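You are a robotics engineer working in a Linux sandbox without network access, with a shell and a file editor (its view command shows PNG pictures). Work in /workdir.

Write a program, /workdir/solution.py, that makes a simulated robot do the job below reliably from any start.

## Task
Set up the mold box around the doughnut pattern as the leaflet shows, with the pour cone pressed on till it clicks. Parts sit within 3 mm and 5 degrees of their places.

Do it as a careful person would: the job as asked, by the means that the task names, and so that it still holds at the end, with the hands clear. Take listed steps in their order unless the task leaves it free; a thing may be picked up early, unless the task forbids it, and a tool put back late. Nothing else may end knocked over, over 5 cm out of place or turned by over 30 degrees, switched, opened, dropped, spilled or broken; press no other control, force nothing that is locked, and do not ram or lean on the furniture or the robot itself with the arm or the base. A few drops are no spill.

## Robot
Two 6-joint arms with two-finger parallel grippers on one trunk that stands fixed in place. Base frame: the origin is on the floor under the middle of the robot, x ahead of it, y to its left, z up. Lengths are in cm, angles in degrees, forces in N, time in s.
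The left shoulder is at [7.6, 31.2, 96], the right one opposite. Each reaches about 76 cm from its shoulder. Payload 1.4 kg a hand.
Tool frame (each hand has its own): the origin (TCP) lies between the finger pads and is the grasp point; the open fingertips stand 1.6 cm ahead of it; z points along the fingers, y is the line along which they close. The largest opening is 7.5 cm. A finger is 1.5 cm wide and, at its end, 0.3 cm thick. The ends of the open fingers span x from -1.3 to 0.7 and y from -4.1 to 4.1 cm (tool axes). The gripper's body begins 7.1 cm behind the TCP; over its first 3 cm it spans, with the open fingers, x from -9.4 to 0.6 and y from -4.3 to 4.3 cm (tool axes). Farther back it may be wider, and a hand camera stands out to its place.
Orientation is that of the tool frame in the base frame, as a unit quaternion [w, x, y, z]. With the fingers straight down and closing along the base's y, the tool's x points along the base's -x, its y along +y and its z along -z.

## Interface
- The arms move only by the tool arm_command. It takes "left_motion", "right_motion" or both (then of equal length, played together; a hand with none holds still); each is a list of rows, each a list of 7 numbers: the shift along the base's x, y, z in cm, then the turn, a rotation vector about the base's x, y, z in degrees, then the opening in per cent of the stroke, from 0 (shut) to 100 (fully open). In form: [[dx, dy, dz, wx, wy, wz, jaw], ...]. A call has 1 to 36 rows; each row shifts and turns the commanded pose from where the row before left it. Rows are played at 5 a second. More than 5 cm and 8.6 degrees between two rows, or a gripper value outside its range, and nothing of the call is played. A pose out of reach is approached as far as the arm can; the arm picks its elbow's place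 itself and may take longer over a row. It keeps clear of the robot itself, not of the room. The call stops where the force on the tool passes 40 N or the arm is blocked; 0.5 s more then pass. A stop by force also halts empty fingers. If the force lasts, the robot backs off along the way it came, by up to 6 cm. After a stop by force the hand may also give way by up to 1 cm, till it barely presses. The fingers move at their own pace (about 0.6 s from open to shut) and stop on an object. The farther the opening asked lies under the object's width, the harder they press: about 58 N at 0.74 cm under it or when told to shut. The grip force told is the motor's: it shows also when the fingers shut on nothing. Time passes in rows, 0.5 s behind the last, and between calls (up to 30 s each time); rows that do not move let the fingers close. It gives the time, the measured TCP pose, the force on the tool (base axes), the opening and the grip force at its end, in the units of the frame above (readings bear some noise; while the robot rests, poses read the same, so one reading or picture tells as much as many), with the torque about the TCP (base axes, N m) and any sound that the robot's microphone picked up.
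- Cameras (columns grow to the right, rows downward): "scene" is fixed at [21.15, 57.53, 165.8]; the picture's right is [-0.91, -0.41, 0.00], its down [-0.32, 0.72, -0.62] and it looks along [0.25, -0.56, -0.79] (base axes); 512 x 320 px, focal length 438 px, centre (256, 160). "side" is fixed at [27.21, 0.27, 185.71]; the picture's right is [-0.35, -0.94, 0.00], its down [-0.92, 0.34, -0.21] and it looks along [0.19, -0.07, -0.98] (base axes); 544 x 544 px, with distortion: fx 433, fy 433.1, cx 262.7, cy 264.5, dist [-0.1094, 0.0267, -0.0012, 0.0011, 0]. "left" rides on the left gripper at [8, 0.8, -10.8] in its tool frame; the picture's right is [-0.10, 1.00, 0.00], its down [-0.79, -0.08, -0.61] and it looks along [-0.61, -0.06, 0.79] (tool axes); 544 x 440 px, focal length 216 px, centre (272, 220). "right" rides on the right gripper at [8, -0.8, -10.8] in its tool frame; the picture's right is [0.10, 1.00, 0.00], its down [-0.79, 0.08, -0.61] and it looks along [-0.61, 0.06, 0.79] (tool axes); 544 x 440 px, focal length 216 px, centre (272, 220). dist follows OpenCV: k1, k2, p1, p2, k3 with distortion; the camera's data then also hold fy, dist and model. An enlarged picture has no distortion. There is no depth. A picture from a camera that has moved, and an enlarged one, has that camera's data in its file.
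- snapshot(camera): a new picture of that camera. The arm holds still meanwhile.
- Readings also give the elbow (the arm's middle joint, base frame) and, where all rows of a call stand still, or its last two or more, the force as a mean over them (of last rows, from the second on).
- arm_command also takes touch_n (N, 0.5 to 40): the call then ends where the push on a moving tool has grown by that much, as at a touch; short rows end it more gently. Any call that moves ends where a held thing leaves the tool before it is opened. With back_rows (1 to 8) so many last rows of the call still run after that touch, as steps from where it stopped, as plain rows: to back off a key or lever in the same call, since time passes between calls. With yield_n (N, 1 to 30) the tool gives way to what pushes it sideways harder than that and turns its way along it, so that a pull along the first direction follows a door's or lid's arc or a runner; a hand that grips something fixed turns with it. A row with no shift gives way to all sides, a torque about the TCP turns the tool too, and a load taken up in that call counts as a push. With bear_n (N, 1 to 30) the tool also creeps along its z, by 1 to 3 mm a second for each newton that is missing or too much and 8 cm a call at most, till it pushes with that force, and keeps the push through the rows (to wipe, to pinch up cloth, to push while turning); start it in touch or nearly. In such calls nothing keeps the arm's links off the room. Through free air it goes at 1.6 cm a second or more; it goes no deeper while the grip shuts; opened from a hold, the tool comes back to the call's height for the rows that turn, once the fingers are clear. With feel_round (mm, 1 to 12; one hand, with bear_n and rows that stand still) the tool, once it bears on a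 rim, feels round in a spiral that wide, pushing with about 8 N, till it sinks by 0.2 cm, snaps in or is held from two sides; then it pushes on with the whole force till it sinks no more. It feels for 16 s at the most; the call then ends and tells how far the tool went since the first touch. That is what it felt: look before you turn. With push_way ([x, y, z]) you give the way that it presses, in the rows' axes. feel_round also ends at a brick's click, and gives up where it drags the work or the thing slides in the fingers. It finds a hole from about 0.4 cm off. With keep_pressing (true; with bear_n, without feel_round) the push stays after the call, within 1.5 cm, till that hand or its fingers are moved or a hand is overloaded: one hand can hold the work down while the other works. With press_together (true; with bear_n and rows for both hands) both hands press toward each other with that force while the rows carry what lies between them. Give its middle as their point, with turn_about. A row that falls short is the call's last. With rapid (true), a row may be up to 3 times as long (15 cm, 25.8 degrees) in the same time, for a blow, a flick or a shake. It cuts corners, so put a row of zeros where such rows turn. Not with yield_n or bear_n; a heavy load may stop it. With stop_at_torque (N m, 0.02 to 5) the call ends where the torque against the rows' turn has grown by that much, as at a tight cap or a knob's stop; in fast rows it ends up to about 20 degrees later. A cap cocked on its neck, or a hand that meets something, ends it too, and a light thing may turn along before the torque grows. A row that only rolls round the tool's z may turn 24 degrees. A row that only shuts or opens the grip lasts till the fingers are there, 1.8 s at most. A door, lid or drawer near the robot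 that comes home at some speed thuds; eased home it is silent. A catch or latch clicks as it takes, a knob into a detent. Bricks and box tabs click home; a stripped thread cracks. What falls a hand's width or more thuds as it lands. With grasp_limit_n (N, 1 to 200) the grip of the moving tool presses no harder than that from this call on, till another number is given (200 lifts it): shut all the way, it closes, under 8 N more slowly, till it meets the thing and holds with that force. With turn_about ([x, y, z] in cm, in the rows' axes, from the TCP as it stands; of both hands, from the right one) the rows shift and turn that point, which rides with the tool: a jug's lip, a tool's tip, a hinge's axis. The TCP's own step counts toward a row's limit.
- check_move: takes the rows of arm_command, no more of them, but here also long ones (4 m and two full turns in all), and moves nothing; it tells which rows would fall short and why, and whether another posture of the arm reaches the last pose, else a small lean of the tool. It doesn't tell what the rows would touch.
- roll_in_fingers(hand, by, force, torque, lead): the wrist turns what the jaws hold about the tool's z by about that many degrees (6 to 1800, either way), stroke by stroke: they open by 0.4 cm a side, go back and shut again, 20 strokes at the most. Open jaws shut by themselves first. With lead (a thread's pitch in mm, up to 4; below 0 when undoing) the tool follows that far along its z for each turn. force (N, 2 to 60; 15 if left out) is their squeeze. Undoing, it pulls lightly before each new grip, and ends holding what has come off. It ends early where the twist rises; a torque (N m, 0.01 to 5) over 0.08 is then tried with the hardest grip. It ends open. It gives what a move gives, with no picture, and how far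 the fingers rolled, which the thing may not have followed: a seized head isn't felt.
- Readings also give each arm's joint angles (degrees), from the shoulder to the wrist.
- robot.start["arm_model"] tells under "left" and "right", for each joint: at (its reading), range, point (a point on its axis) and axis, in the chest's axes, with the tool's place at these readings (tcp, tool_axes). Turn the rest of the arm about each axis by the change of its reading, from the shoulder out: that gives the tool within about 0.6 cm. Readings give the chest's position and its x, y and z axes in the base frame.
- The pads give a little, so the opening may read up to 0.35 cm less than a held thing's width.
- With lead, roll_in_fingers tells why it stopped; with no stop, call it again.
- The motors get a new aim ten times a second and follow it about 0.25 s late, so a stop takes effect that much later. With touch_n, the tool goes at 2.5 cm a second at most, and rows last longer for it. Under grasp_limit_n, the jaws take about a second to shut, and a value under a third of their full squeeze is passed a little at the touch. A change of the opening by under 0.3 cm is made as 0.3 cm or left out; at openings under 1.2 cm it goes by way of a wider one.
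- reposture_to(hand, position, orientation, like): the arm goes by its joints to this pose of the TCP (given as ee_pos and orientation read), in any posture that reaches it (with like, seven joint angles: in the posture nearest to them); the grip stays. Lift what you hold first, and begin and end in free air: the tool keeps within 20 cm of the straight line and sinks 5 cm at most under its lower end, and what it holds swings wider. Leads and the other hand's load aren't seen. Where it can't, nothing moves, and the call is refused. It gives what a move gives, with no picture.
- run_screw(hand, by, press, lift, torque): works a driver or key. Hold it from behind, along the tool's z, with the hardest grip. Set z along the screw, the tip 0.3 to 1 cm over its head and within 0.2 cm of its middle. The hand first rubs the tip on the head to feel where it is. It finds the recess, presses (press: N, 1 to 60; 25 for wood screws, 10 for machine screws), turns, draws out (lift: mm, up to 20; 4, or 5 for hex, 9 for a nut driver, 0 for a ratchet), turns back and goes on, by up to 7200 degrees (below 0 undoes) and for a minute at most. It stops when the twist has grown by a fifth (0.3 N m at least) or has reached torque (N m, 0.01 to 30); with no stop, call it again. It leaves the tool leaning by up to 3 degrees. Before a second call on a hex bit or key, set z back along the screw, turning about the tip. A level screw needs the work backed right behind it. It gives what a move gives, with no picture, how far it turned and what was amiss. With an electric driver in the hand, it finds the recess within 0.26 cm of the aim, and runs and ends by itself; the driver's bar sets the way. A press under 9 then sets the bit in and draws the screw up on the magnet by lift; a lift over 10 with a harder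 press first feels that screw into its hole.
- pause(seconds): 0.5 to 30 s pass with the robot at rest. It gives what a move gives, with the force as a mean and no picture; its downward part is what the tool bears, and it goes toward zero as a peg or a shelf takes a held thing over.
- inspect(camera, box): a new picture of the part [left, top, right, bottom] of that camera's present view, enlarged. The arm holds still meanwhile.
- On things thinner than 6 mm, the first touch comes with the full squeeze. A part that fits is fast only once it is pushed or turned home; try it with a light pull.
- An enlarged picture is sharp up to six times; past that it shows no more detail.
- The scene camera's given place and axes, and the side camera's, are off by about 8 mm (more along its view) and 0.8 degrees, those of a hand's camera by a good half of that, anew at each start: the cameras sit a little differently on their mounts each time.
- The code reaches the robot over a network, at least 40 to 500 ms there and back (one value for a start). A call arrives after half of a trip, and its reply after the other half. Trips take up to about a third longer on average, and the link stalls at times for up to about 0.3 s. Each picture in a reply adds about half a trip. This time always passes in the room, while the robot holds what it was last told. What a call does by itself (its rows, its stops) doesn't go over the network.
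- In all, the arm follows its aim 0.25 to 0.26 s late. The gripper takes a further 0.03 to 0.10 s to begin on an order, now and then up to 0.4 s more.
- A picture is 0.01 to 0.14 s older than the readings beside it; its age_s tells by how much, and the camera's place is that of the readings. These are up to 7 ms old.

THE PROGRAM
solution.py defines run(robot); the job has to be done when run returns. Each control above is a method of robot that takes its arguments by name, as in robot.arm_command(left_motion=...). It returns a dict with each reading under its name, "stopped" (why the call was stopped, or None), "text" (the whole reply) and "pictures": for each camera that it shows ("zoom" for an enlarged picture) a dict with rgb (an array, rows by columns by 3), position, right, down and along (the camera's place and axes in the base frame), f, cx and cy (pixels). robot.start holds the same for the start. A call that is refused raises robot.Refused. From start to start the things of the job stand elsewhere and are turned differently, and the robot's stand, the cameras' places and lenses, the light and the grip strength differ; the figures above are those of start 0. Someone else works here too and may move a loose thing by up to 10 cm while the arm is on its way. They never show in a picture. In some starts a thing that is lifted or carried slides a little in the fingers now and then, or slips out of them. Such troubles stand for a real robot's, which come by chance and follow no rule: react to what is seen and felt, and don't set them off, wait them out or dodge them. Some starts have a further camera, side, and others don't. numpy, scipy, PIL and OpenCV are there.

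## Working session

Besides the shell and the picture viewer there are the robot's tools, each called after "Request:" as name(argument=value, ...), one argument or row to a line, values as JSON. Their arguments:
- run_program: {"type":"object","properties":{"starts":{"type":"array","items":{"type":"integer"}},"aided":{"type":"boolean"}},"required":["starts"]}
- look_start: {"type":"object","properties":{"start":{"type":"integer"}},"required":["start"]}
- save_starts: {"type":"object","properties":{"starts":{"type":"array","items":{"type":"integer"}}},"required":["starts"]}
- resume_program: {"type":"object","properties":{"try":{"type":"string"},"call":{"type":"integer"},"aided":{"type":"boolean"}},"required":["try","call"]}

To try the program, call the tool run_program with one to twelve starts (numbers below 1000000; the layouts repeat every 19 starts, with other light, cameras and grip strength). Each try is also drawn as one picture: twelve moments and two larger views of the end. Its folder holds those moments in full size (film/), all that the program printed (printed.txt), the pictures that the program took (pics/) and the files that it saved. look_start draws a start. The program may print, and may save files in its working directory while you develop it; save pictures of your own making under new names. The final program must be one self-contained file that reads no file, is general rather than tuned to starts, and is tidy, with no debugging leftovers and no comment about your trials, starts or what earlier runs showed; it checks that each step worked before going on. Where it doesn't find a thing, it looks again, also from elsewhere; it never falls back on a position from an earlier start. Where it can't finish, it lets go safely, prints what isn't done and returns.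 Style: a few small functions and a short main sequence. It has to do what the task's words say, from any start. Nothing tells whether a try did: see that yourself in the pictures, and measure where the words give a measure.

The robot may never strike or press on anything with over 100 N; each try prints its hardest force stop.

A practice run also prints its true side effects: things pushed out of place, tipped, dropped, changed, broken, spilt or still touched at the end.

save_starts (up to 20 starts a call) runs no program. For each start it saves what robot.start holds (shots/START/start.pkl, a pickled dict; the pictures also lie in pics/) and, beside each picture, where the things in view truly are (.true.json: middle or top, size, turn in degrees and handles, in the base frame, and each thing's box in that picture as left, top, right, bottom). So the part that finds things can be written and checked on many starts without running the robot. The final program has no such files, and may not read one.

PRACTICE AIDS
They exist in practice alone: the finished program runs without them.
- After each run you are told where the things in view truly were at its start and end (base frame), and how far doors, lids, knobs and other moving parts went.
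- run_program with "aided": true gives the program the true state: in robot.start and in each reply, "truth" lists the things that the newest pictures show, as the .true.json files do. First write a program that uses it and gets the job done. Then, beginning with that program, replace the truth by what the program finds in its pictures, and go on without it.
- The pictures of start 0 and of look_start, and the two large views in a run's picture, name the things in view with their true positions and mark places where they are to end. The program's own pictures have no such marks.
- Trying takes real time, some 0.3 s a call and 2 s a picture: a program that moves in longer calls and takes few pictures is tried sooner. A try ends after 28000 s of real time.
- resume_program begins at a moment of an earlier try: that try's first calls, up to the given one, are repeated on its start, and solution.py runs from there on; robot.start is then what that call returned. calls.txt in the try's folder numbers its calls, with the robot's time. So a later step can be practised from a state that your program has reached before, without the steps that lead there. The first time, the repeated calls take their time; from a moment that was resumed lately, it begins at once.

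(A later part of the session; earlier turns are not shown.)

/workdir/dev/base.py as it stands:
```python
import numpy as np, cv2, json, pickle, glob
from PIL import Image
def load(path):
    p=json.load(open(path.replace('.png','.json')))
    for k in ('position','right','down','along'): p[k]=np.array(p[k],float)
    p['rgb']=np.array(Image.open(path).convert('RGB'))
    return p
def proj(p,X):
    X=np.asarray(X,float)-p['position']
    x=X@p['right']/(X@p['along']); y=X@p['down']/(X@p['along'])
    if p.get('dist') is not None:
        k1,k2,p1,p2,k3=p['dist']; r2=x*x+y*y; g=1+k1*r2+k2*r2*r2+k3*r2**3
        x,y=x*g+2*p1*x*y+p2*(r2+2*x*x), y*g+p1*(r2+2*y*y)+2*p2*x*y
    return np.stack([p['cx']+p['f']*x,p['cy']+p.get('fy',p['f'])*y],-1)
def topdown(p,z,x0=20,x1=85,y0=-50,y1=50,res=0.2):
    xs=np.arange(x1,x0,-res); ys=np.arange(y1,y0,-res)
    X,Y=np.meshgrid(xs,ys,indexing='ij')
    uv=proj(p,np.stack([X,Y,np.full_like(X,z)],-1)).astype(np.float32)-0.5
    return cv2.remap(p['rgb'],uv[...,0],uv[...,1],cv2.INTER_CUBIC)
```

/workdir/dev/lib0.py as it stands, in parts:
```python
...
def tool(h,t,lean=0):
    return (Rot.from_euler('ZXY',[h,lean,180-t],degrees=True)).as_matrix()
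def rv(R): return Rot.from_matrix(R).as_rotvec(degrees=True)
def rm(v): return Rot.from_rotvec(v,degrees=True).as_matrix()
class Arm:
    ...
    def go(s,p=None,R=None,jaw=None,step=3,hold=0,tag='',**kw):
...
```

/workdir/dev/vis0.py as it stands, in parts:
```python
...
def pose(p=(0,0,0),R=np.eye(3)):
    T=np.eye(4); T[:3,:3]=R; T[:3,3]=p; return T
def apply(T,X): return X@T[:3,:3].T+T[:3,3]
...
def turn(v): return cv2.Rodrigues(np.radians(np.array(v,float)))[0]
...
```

```bash
cd /workdir; D=$(ls -d runs/* | tail -1); head -24 $D/printed.txt; tail -8 $D/calls.txt | cut -c1-200
```

```text
 cz 96.0 err [-0.31 -0.02  0.01] rot [-0.17  0.19 -0.38] F [-3.8, 0.9, -1.1] [-0.01, 0.0, -0.04] 
 cz 88.0 err [-0.11 -0.13  0.07] rot [-0.3  -0.04 -0.29] F [-5.8, 4.0, -0.6] [-0.04, -0.02, -0.06] 
 cz 78.6 err [-0.08 -0.09  0.08] rot [-0.32  0.08 -0.17] F [0.2, 0.2, 1.3] [-0.02, 0.04, -0.05] 
down cz 78.2 err [-0.14 -0.1   0.11] rot [-0.21  0.08 -0.15] F [-0.1, 0.8, 1.0] [-0.02, 0.04, -0.02] 
down cz 77.8 err [-0.14 -0.04  0.1 ] rot [-0.23  0.08 -0.04] F [-0.6, 0.0, 1.1] [0.04, 0.0, 0.0] 
down cz 77.4 err [-0.11  0.    0.19] rot [-0.23  0.19 -0.04] F [-3.5, 2.0, 4.4] [-0.04, -0.03, 0.04] 
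down cz 77.0 err [-0.18  0.    0.54] rot [-0.09  0.19 -0.13] F [-0.9, -0.4, 11.2] [-0.01, 0.03, 0.01] 
down cz 76.6 err [-0.2   0.    0.86] rot [-0.09  0.3  -0.13] F [-1.4, -0.4, 16.2] [-0.04, 0.05, 0.04] 
down cz 76.2 err [-0.23 -0.01  1.17] rot [ 0.04  0.3  -0.23] F [-7.5, 4.3, 21.8] [-0.05, -0.03, 0.05] 
down cz 75.8 err [-0.22  0.03  1.49] rot [ 0.15  0.3  -0.21] F [-8.0, 3.5, 25.8] [-0.07, -0.02, 0.02] 
down cz 75.4 err [-0.32  0.1   1.6 ] rot [ 0.27  0.55 -0.19] F [-6.4, 2.2, 30.2] [-0.04, 0.03, 0.05] 
down cz 75.0 err [-0.43  0.15  1.73] rot [ 0.4   0.77 -0.28] F [-7.1, 2.6, 32.1] [-0.08, -0.04, 0.06] 
up cz 82.0 err [-0.09  0.03 -0.24] rot [-0.05  0.08 -0.36] F [0.2, 0.1, -1.8] [-0.01, -0.02, 0.0] 
 cz 88.0 err [-0.21 -0.04 -0.11] rot [-0.02  0.48 -0.26] F [3.9, -3.2, 0.1] [-0.05, 0.09, -0.01] 
 cz 78.6 err [-0.2  -0.06  0.13] rot [-0.21  0.08 -0.09] F [-0.3, 0.7, 0.7] [-0.02, 0.04, 0.01] 
down cz 78.2 err [-0.24 -0.03  0.06] rot [-0.12  0.33 -0.3 ] F [-1.2, 1.1, 0.8] [-0.08, 0.04, -0.03] 
down cz 77.8 err [-0.22 -0.11  0.09] rot [-0.12  0.23 -0.3 ] F [-0.1, 0.1, 2.2] [-0.01, 0.03, 0.0] 
down cz 77.4 err [-0.13 -0.07  0.02] rot [-0.12  0.23 -0.3 ] F [-0.7, 0.7, 1.0] [-0.01, 0.03, -0.01] 
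down cz 77.0 err [-0.12 -0.09  0.09] rot [-0.12  0.23 -0.3 ] F [-0.6, 0.3, 1.7] [0.01, 0.04, -0.01] 
down cz 76.6 err [ 0.22 -0.32  0.42] rot [-0.89 -0.9  -0.24] F [0.5, -0.1, 3.2] [-0.01, 0.05, -0.05] 
down cz 76.2 err [ 0.68 -0.48  0.74] rot [-1.34 -2.13 -0.06] F [-1.2, 1.2, 5.1] [-0.03, -0.01, -0.01] 
down cz 75.8 err [ 0.99 -0.61  1.1 ] rot [-1.79 -2.9   0.13] F [-1.4, 1.5, 5.5] [-0.06, -0.01, -0.04] 
down cz 75.4 err [ 1.28 -0.76  1.44] rot [-1.98 -3.82  0.3 ] F [-1.4, 0.2, 7.5] [-0.01, -0.01, -0.01] 
down cz 75.0 err [ 1.67 -0.96  1.74] rot [-2.54 -4.95  0.44] F [-1.9, 1.7, 8.7] [-0.06, -0.03, -0.01] 
31 45.5 s arm_command
32 46.8 s arm_command
33 48.0 s arm_command
34 49.7 s arm_command
35 67.3 s arm_command
36 68.5 s arm_command
37 69.8 s arm_command
38 71.7 s arm_command
```

```bash
cd /workdir; cat dev/lib0.py > solution.py; cat >> solution.py <<'EOF'
def run(robot):
    for side,s in (('left',1),('right',-1)):
        L=Arm(robot,side); L.show=lambda *a:None
        L.go([35,20*s,100],tool(0,20))
        for p,h,t in [([50,6*s,92],0,30),([56,0,92],0,45),([50,8*s,93],-90*s,35)]:
            p=np.array(p,float); R=tool(h,t)
            L.go(p+[0,0,2],R); L.go(p,R,hold=1); out=[]
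            e0=(L.p-p,rv(L.R@R.T))
            for i in range(7):
                out.append('%.2f/%.1f'%(np.linalg.norm(L.p-p),np.linalg.norm(rv(L.R@R.T))))
                L.go(L.cp+.7*(p-L.p),rm(.7*rv(R@L.R.T))@L.cR,hold=1)
            print(side[0],e0[0],e0[1],' '.join(out))
        L.go([35,35*s,100],tool(0,20))
EOF
```

```text
(no output)
```

Request:
run_program(
  starts=[1,2,6],
)

```text
start 1: the program ran to its end; ended at 73 s after 58 calls; force stops 0; side effects: none; picture: runs/006_start1/film.png
truly, at the start (base frame, cm): doughnut pattern middle [40.6, -13.9, 74.9], turned 172.0 degrees; corner post middle [55.5, -11.6, 77.5], turned 19.0 degrees; corner post middle [46.8, 13.9, 77.5], turned -45.0 degrees; corner post middle [48.4, -33.2, 77.5], turned 8.0 degrees; corner post middle [33.9, -27.9, 77.5], turned -176.0 degrees; mold panel middle [56.1, 24.6, 77.3], turned 6.0 degrees; mold panel middle [56.5, 21.0, 77.3], turned 6.0 degrees; mold panel middle [56.9, 17.5, 77.3], turned 6.0 degrees; mold panel middle [57.3, 13.9, 77.3], turned 6.0 degrees; pour cone middle [38.5, -32.7, 75.8], turned -54.0 degrees; display sign middle [44.8, 56.2, 83.5], turned 180.0 degrees; mold base middle [47.8, 0.5, 76.5], turned -90.0 degrees; sign rest middle [44.8, 56.5, 75.0], turned -90.0 degrees; tube lid middle [35.8, 66.0, 74.7], turned 180.0 degrees; tube lid middle [44.6, 66.0, 74.7], turned 180.0 degrees; letter a block middle [36.8, -41.0, 75.6], turned -90.0 degrees
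truly, at the end (base frame, cm): doughnut pattern middle [40.6, -13.9, 74.9], turned 172.0 degrees; corner post middle [55.5, -11.6, 77.5], turned 19.0 degrees; corner post middle [46.8, 13.9, 77.5], turned -45.0 degrees; corner post middle [48.4, -33.2, 77.5], turned 8.0 degrees; corner post middle [33.9, -27.9, 77.5], turned -176.0 degrees; mold panel middle [56.1, 24.6, 77.3], turned 6.0 degrees; mold panel middle [56.5, 21.0, 77.3], turned 6.0 degrees; mold panel middle [56.9, 17.5, 77.3], turned 6.0 degrees; mold panel middle [57.3, 13.9, 77.3], turned 6.0 degrees; pour cone middle [38.5, -32.7, 75.8], turned -54.0 degrees; letter a block middle [36.8, -41.0, 75.6], turned -90.0 degrees; letter m block middle [45.3, -41.0, 75.6], turned -90.0 degrees; letter c block middle [36.8, -48.5, 75.6], turned -90.0 degrees; display sign middle [44.8, 56.2, 83.5], turned 180.0 degrees; letter t block middle [45.3, -48.5, 75.6], turned -90.0 degrees; brass thumb nut middle [53.8, -46.0, 74.7], turned 180.0 degrees
l [0.1  0.04 0.12] [-0.22  0.2  -0.06] 0.16/0.3 0.13/0.4 0.14/0.2 0.15/0.2 0.11/0.3 0.09/0.2 0.12/0.3
l [-0.03  0.09  0.04] [-0.26  0.08  0.02] 0.10/0.3 0.16/0.3 0.17/0.3 0.20/0.4 0.05/0.3 0.04/0.2 0.19/0.4
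l [ 0.07  0.14 -0.17] [0.36 0.38 0.39] 0.23/0.7 0.07/0.2 0.05/0.1 0.04/0.1 0.08/0.2 0.06/0.2 0.06/0.2
r [-0.05 -0.1   0.36] [0.16 0.09 0.28] 0.38/0.3 0.04/0.3 0.13/0.4 0.13/0.4 0.04/0.3 0.27/0.3 0.17/0.1
r [-0.18  0.08 -0.12] [0.32 0.33 0.13] 0.23/0.5 0.12/0.1 0.14/0.1 0.05/0.1 0.05/0.0 0.19/0.1 0.13/0.3
r [-0.06 -0.04 -0.26] [-0.28  0.61 -0.32] 0.27/0.7 0.11/0.3 0.04/0.2 0.05/0.3 0.23/0.6 0.21/0.4 0.15/0.7

start 2: the program ran to its end; ended at 84 s after 58 calls; force stops 0; side effects: none; picture: runs/006_start2/film.png
truly, at the start (base frame, cm): doughnut pattern middle [42.0, -29.6, 74.9], turned 135.0 degrees; corner post middle [51.9, -33.7, 77.5], turned 177.0 degrees; corner post middle [37.6, -38.8, 77.5], turned -33.0 degrees; corner post middle [32.7, -15.4, 77.5], turned 12.0 degrees; corner post middle [46.7, -41.2, 77.5], turned -86.0 degrees; mold panel middle [57.7, 17.6, 77.3], turned -30.0 degrees; mold panel middle [56.0, 14.5, 77.3], turned -30.0 degrees; mold panel middle [54.2, 11.4, 77.3], turned -30.0 degrees; mold panel middle [52.4, 8.2, 77.3], turned -30.0 degrees; pour cone middle [64.0, -33.5, 75.8], turned -81.0 degrees; display sign middle [44.8, 46.2, 83.5], turned 180.0 degrees; sign rest middle [44.8, 46.5, 75.0], turned -90.0 degrees; tube lid middle [35.8, 56.0, 74.7], turned 180.0 degrees; letter a block middle [36.8, -51.0, 75.6], turned -90.0 degrees; letter m block middle [45.3, -51.0, 75.6], turned -90.0 degrees; tube lid middle [44.6, 56.0, 74.7], turned 180.0 degrees
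truly, at the end (base frame, cm): doughnut pattern middle [42.0, -29.6, 74.9], turned 135.0 degrees; corner post middle [51.9, -33.7, 77.5], turned 177.0 degrees; corner post middle [37.6, -38.8, 77.5], turned -33.0 degrees; corner post middle [32.7, -15.4, 77.5], turned 12.0 degrees; corner post middle [46.7, -41.2, 77.5], turned -86.0 degrees; mold panel middle [57.7, 17.6, 77.3], turned -30.0 degrees; mold panel middle [56.0, 14.5, 77.3], turned -30.0 degrees; mold panel middle [54.2, 11.4, 77.3], turned -30.0 degrees; mold panel middle [52.4, 8.2, 77.3], turned -30.0 degrees; pour cone middle [64.0, -33.5, 75.8], turned -81.0 degrees; display sign middle [44.8, 46.2, 83.5], turned 180.0 degrees; letter a block middle [36.8, -51.0, 75.6], turned -90.0 degrees; sign rest middle [44.8, 46.5, 75.0], turned -90.0 degrees; letter m block middle [45.3, -51.0, 75.6], turned -90.0 degrees; tube lid middle [35.8, 56.0, 74.7], turned 180.0 degrees; letter c block middle [36.8, -58.5, 75.6], turned -90.0 degrees
l [-0.03 -0.07  0.23] [-0.22 -0.02 -0.06] 0.24/0.2 0.09/0.2 0.08/0.2 0.02/0.2 0.03/0.2 0.16/0.2 0.10/0.2
l [-0.05  0.04  0.11] [-0.21  0.08 -0.09] 0.13/0.2 0.05/0.3 0.19/0.4 0.19/0.3 0.12/0.3 0.24/0.4 0.06/0.1
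l [0.02 0.13 0.15] [ 0.2  -0.13  0.38] 0.20/0.5 0.21/0.1 0.07/0.2 0.09/0.2 0.12/0.2 0.18/0.2 0.05/0.2
r [-0.05 -0.11  0.07] [0.16 0.34 0.28] 0.14/0.5 0.25/0.5 0.14/0.2 0.14/0.1 0.12/0.1 0.23/0.3 0.06/0.1
r [-0.07  0.03  0.07] [ 0.15  0.48 -0.06] 0.10/0.5 0.06/0.5 0.25/0.3 0.17/0.2 0.13/0.4 0.01/0.3 0.42/0.5
r [-0.1   0.05 -0.15] [-0.28  0.61 -0.32] 0.19/0.7 0.05/0.2 0.18/0.3 0.08/0.4 0.07/0.2 0.06/0.2 0.26/0.2

start 6: the program ran to its end; ended at 74 s after 58 calls; force stops 0; side effects: none; picture: runs/006_start6/film.png
truly, at the start (base frame, cm): doughnut pattern middle [37.0, -8.7, 74.9], turned 12.0 degrees; corner post middle [70.8, 4.4, 77.5], turned -114.0 degrees; corner post middle [60.3, -26.2, 77.5], turned -176.0 degrees; corner post middle [46.0, -23.0, 77.5], turned 17.0 degrees; corner post middle [52.9, -18.6, 77.5], turned 67.0 degrees; mold panel middle [46.0, 24.0, 77.3], turned 33.0 degrees; mold panel middle [47.9, 21.0, 77.3], turned 33.0 degrees; mold panel middle [49.9, 17.9, 77.3], turned 33.0 degrees; mold panel middle [51.8, 14.9, 77.3], turned 33.0 degrees; pour cone middle [45.3, -12.0, 75.8], turned 102.0 degrees; display sign middle [54.8, 56.2, 83.5], turned 180.0 degrees; letter c block middle [46.8, -48.5, 75.6], turned -90.0 degrees; letter a block middle [46.8, -41.0, 75.6], turned -90.0 degrees; tube lid middle [45.8, 66.0, 74.7], turned 180.0 degrees; sign rest middle [54.8, 56.5, 75.0], turned -90.0 degrees; slotted block middle [48.9, 19.5, 74.8], turned -57.0 degrees
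truly, at the end (base frame, cm): doughnut pattern middle [37.0, -8.7, 74.9], turned 12.0 degrees; corner post middle [70.8, 4.4, 77.5], turned -114.0 degrees; corner post middle [60.3, -26.2, 77.5], turned -176.0 degrees; corner post middle [46.0, -23.0, 77.5], turned 17.0 degrees; corner post middle [52.9, -18.6, 77.5], turned 67.0 degrees; mold panel middle [46.0, 24.0, 77.3], turned 33.0 degrees; mold panel middle [47.9, 21.0, 77.3], turned 33.0 degrees; mold panel middle [49.9, 17.9, 77.3], turned 33.0 degrees; mold panel middle [51.8, 14.9, 77.3], turned 33.0 degrees; pour cone middle [45.3, -12.0, 75.8], turned 102.0 degrees; letter a block middle [46.8, -41.0, 75.6], turned -90.0 degrees; letter c block middle [46.8, -48.5, 75.6], turned -90.0 degrees; letter m block middle [55.3, -41.0, 75.6], turned -90.0 degrees; slotted block middle [48.9, 19.5, 74.8], turned -57.0 degrees; display sign middle [54.8, 56.2, 83.5], turned 180.0 degrees; letter t block middle [55.3, -48.5, 75.6], turned -90.0 degrees
l [-0.02  0.12  0.17] [ 0.04  0.34 -0.58] 0.21/0.7 0.19/0.0 0.14/0.3 0.13/0.3 0.10/0.2 0.24/0.4 0.12/0.1
l [-0.2  -0.08  0.06] [-0.62  0.23 -0.01] 0.22/0.7 0.10/0.1 0.13/0.3 0.20/0.3 0.35/0.4 0.14/0.2 0.10/0.3
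l [-0.09  0.24 -0.05] [0.36 0.64 0.14] 0.26/0.7 0.02/0.3 0.41/0.5 0.20/0.2 0.20/0.2 0.09/0.1 0.09/0.2
r [ 0.16  0.03 -0.04] [0.27 0.2  0.31] 0.17/0.5 0.36/0.4 0.13/0.3 0.10/0.3 0.12/0.3 0.08/0.3 0.30/0.3
r [-0.15  0.06  0.  ] [ 0.26  0.33 -0.02] 0.16/0.4 0.10/0.3 0.09/0.3 0.04/0.4 0.15/0.4 0.22/0.5 0.09/0.1
r [-0.06 -0.09 -0.19] [-0.28  0.25 -0.26] 0.22/0.5 0.09/0.2 0.08/0.3 0.10/0.2 0.06/0.1 0.03/0.2 0.04/0.2
```

```bash
cd /workdir/dev; cat > t4.py <<'EOF'
from vis0 import *; import glob
from base import load, proj
from kin import tool
from PIL import Image
Z=sorted(glob.glob('../runs/004_start0/pics/*zoom.png'))
def rect(p,T,f,res=0.03):
    a,b=np.meshgrid(np.arange(-13,13,res),np.arange(5,-19,-res))
    X=f(a,b); uv=proj(p,apply(T,X)).astype(np.float32)
    im=cv2.remap(p['rgb'],uv[...,0],uv[...,1],cv2.INTER_CUBIC); im=(255*(im/255.)**.6).astype(np.uint8)
    for k in range(-12,13,2):
        c=(255,0,0) if k==0 else (255,255,0)
        cv2.line(im,(int((k+13)/res),0),(int((k+13)/res),2000),c,1)
    for k in range(-18,5,2): cv2.line(im,(0,int((5-k)/res)),(2000,int((5-k)/res)),(255,0,0) if k==0 else (255,255,0),1)
    return im
R=turn([-.3,2,-.5])
a=rect(load(Z[-2]),pose([50,-10,105],R@tool(0,88)),lambda a,b:np.stack([a*0-1,-a,b],-1))
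b=rect(load(Z[-1]),pose([50,-10,105],R@turn([-90,0,0])@tool(0,88)),lambda a,b:np.stack([a,a*0+4.5,b],-1))
Image.fromarray(np.hstack([a,b])).save('../pics/a.png')
EOF
python3 t4.py
```

```text
(no output)
```

View /workdir/pics/a.png

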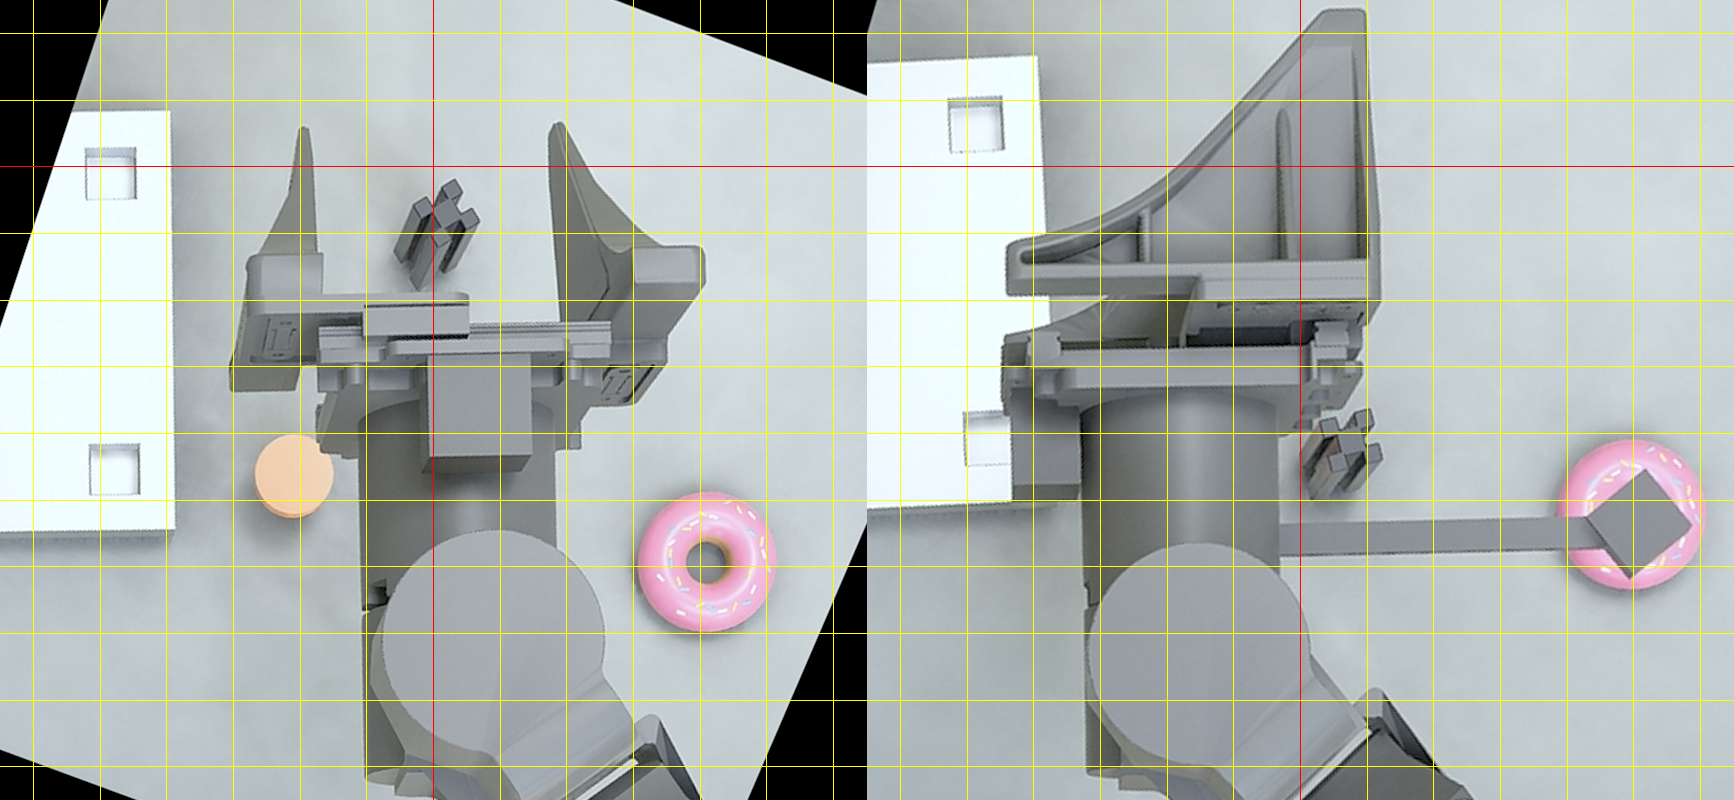

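```bash
cd /workdir/dev; cat > t5.py <<'EOF'
from base import *
ims=[]
for s in range(19):
    out=[]
    for c in ('left','right'):
        p=load(f'../shots/{s}/pics/000_{c}.png'); im=p['rgb']
        T=json.load(open(f'../shots/{s}/pics/000_{c}.true.json'))['things']
        o={'fing':np.median(im[250:275,165:190].reshape(-1,3),0),'fing2':np.median(im[250:275,345:365].reshape(-1,3),0)}
        for t in T:
            l,u,r,b=t['box']; 
            if l<0 or u<0 or r>543 or b>439: continue
            q=im[u:b,l:r].reshape(-1,3).astype(float)
            if len(q)<50: continue
            n=t['name']
            key={'doughnut pattern':q[:,0]-q[:,1],'pour cone':q[:,0]-q[:,2],'mold panel':q[:,2]-q[:,0],'corner post':-q.max(1)}.get(n)
            if key is None: continue
            k=np.argsort(-key)[len(key)//10:len(key)//4]
            if n!='corner post' and key[k].mean()<25: continue
            o.setdefault(n[:4] if n!='pour cone' else 'cone',np.median(q[k],0))
            if n=='corner post': o.setdefault('tab',np.median(q[np.argsort(-key)[-len(key)//8:]],0))
        if s in (0,2,5,8,9,12,13,16,18): print(s,c[0],' '.join(k+str(v.astype(int).tolist()).replace(' ','') for k,v in o.items()))
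        if c=='right': ims.append(cv2.resize(im[60:330],None,fx=.72,fy=.72,interpolation=cv2.INTER_AREA))
ims.append(ims[0]*0)
Image.fromarray(np.vstack([np.hstack(ims[i:i+4]) for i in range(0,20,4)])).save('../pics/a.png')
EOF
python3 t5.py
```

```text
Traceback (most recent call last):
  File "/workdir/dev/t5.py", line 10, in <module>
    l,u,r,b=t['box'];
            ~^^^^^^^
KeyError: 'box'
```

View /workdir/pics/a.png

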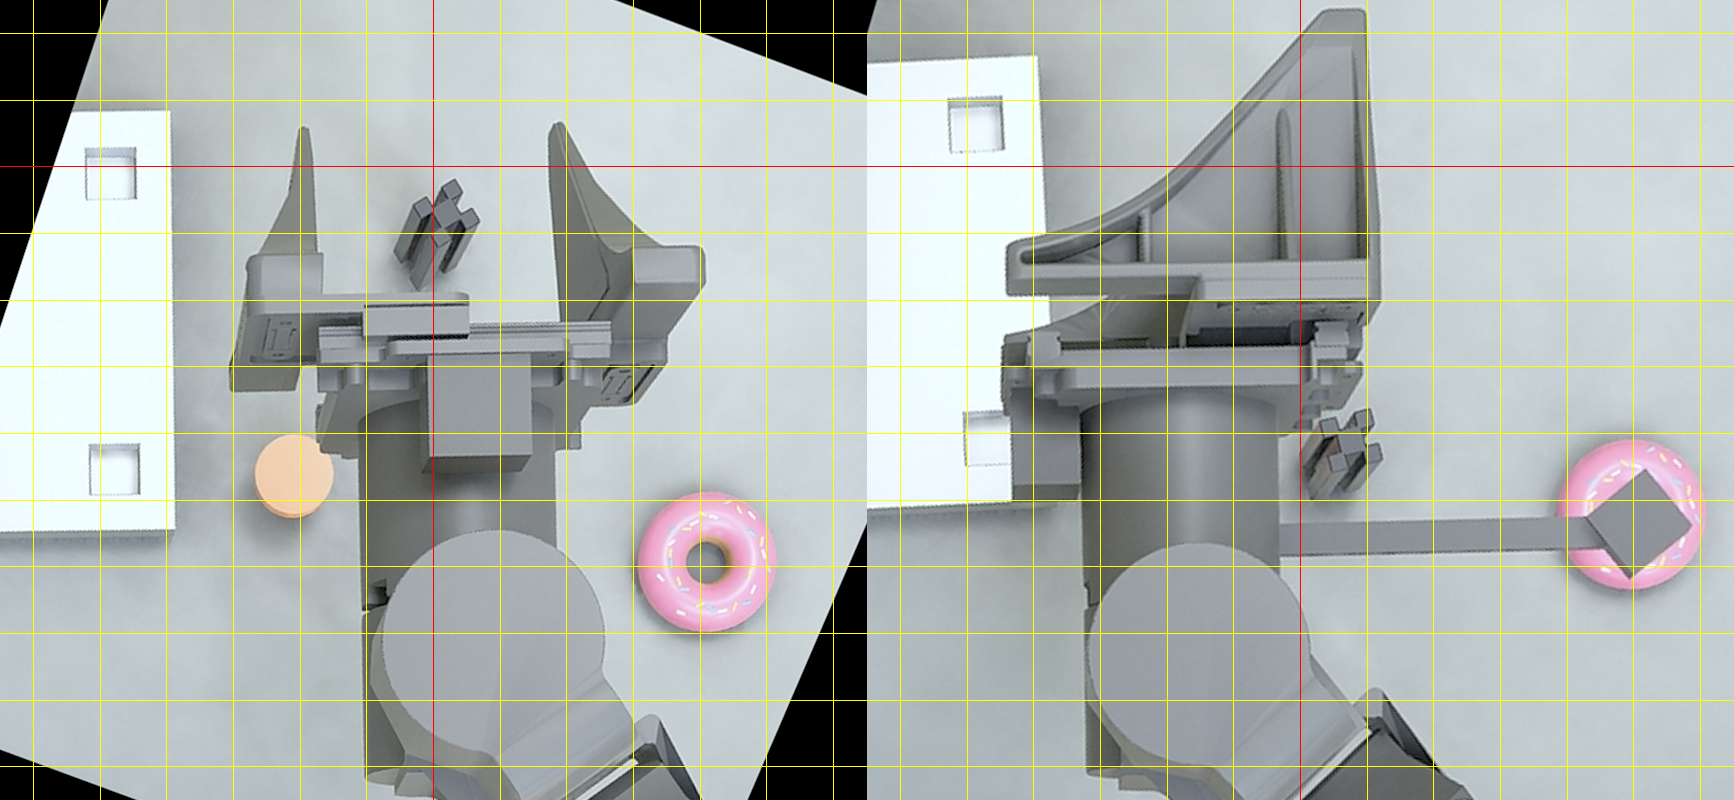

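```bash
cd /workdir/dev; sed -i "s/l,u,r,b=t\['box'\];/l,u,r,b=t.get('box',[-1]*4)/" t5.py; python3 t5.py
```

```text
0 l fing[45,42,33] fing2[78,72,64] corn[21,20,20] tab[176,172,156] mold[86,99,132] cone[205,124,76]
0 r fing[46,43,39] fing2[68,63,58] doug[202,108,140] corn[14,14,12] tab[202,195,186] cone[208,125,53]
2 l fing[70,69,57] fing2[60,59,52] mold[71,87,123]
2 r fing[62,60,52] fing2[64,59,50] doug[240,126,155] corn[16,16,13] tab[152,147,135] mold[39,79,139] cone[245,143,55]
5 l fing[62,57,52] fing2[54,50,46] doug[237,132,159] corn[21,19,19] tab[198,190,179] cone[179,98,45]
5 r fing[56,54,51] fing2[73,72,69] doug[250,149,190] corn[26,25,23] tab[255,254,250] cone[255,189,102]
8 l fing[85,78,69] fing2[57,53,47] corn[82,76,68] tab[164,158,156] mold[68,83,115]
8 r fing[56,49,41] fing2[51,45,40] doug[235,118,147] corn[16,14,14] tab[175,165,153] cone[242,138,56]
9 l fing[92,91,86] fing2[75,74,71] doug[250,157,200] corn[26,26,27] tab[204,205,204] mold[75,101,158] cone[254,184,111]
9 r fing[43,44,44] fing2[49,49,46] doug[196,118,152] corn[16,17,18] tab[123,126,130]
12 l fing[57,56,43] fing2[77,74,63] doug[243,144,167] mold[77,94,127]
12 r fing[89,83,71] fing2[86,80,69] doug[253,139,165] corn[35,33,27] tab[172,165,151] mold[44,88,150] cone[255,181,78]
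13 l fing[61,66,69] fing2[46,50,51] doug[218,133,184] corn[14,17,19] tab[154,167,175] mold[45,71,127] cone[226,159,86]
13 r fing[86,82,81] fing2[47,44,41] doug[246,136,173] corn[42,38,37] tab[179,173,170] cone[250,161,74]
16 l fing[40,39,32] fing2[40,39,35] doug[238,138,169] corn[17,17,15] tab[227,221,207]
16 r fing[69,64,56] fing2[79,75,69] doug[250,161,194] corn[67,62,54] tab[230,222,210] mold[53,83,139] cone[255,206,131]
18 l fing[47,45,38] fing2[45,44,39] doug[228,132,154] corn[10,10,9] tab[155,154,145] mold[42,61,93]
18 r fing[113,106,96] fing2[109,102,92] corn[25,24,21] tab[204,201,192] mold[62,101,160] cone[255,181,93]
```

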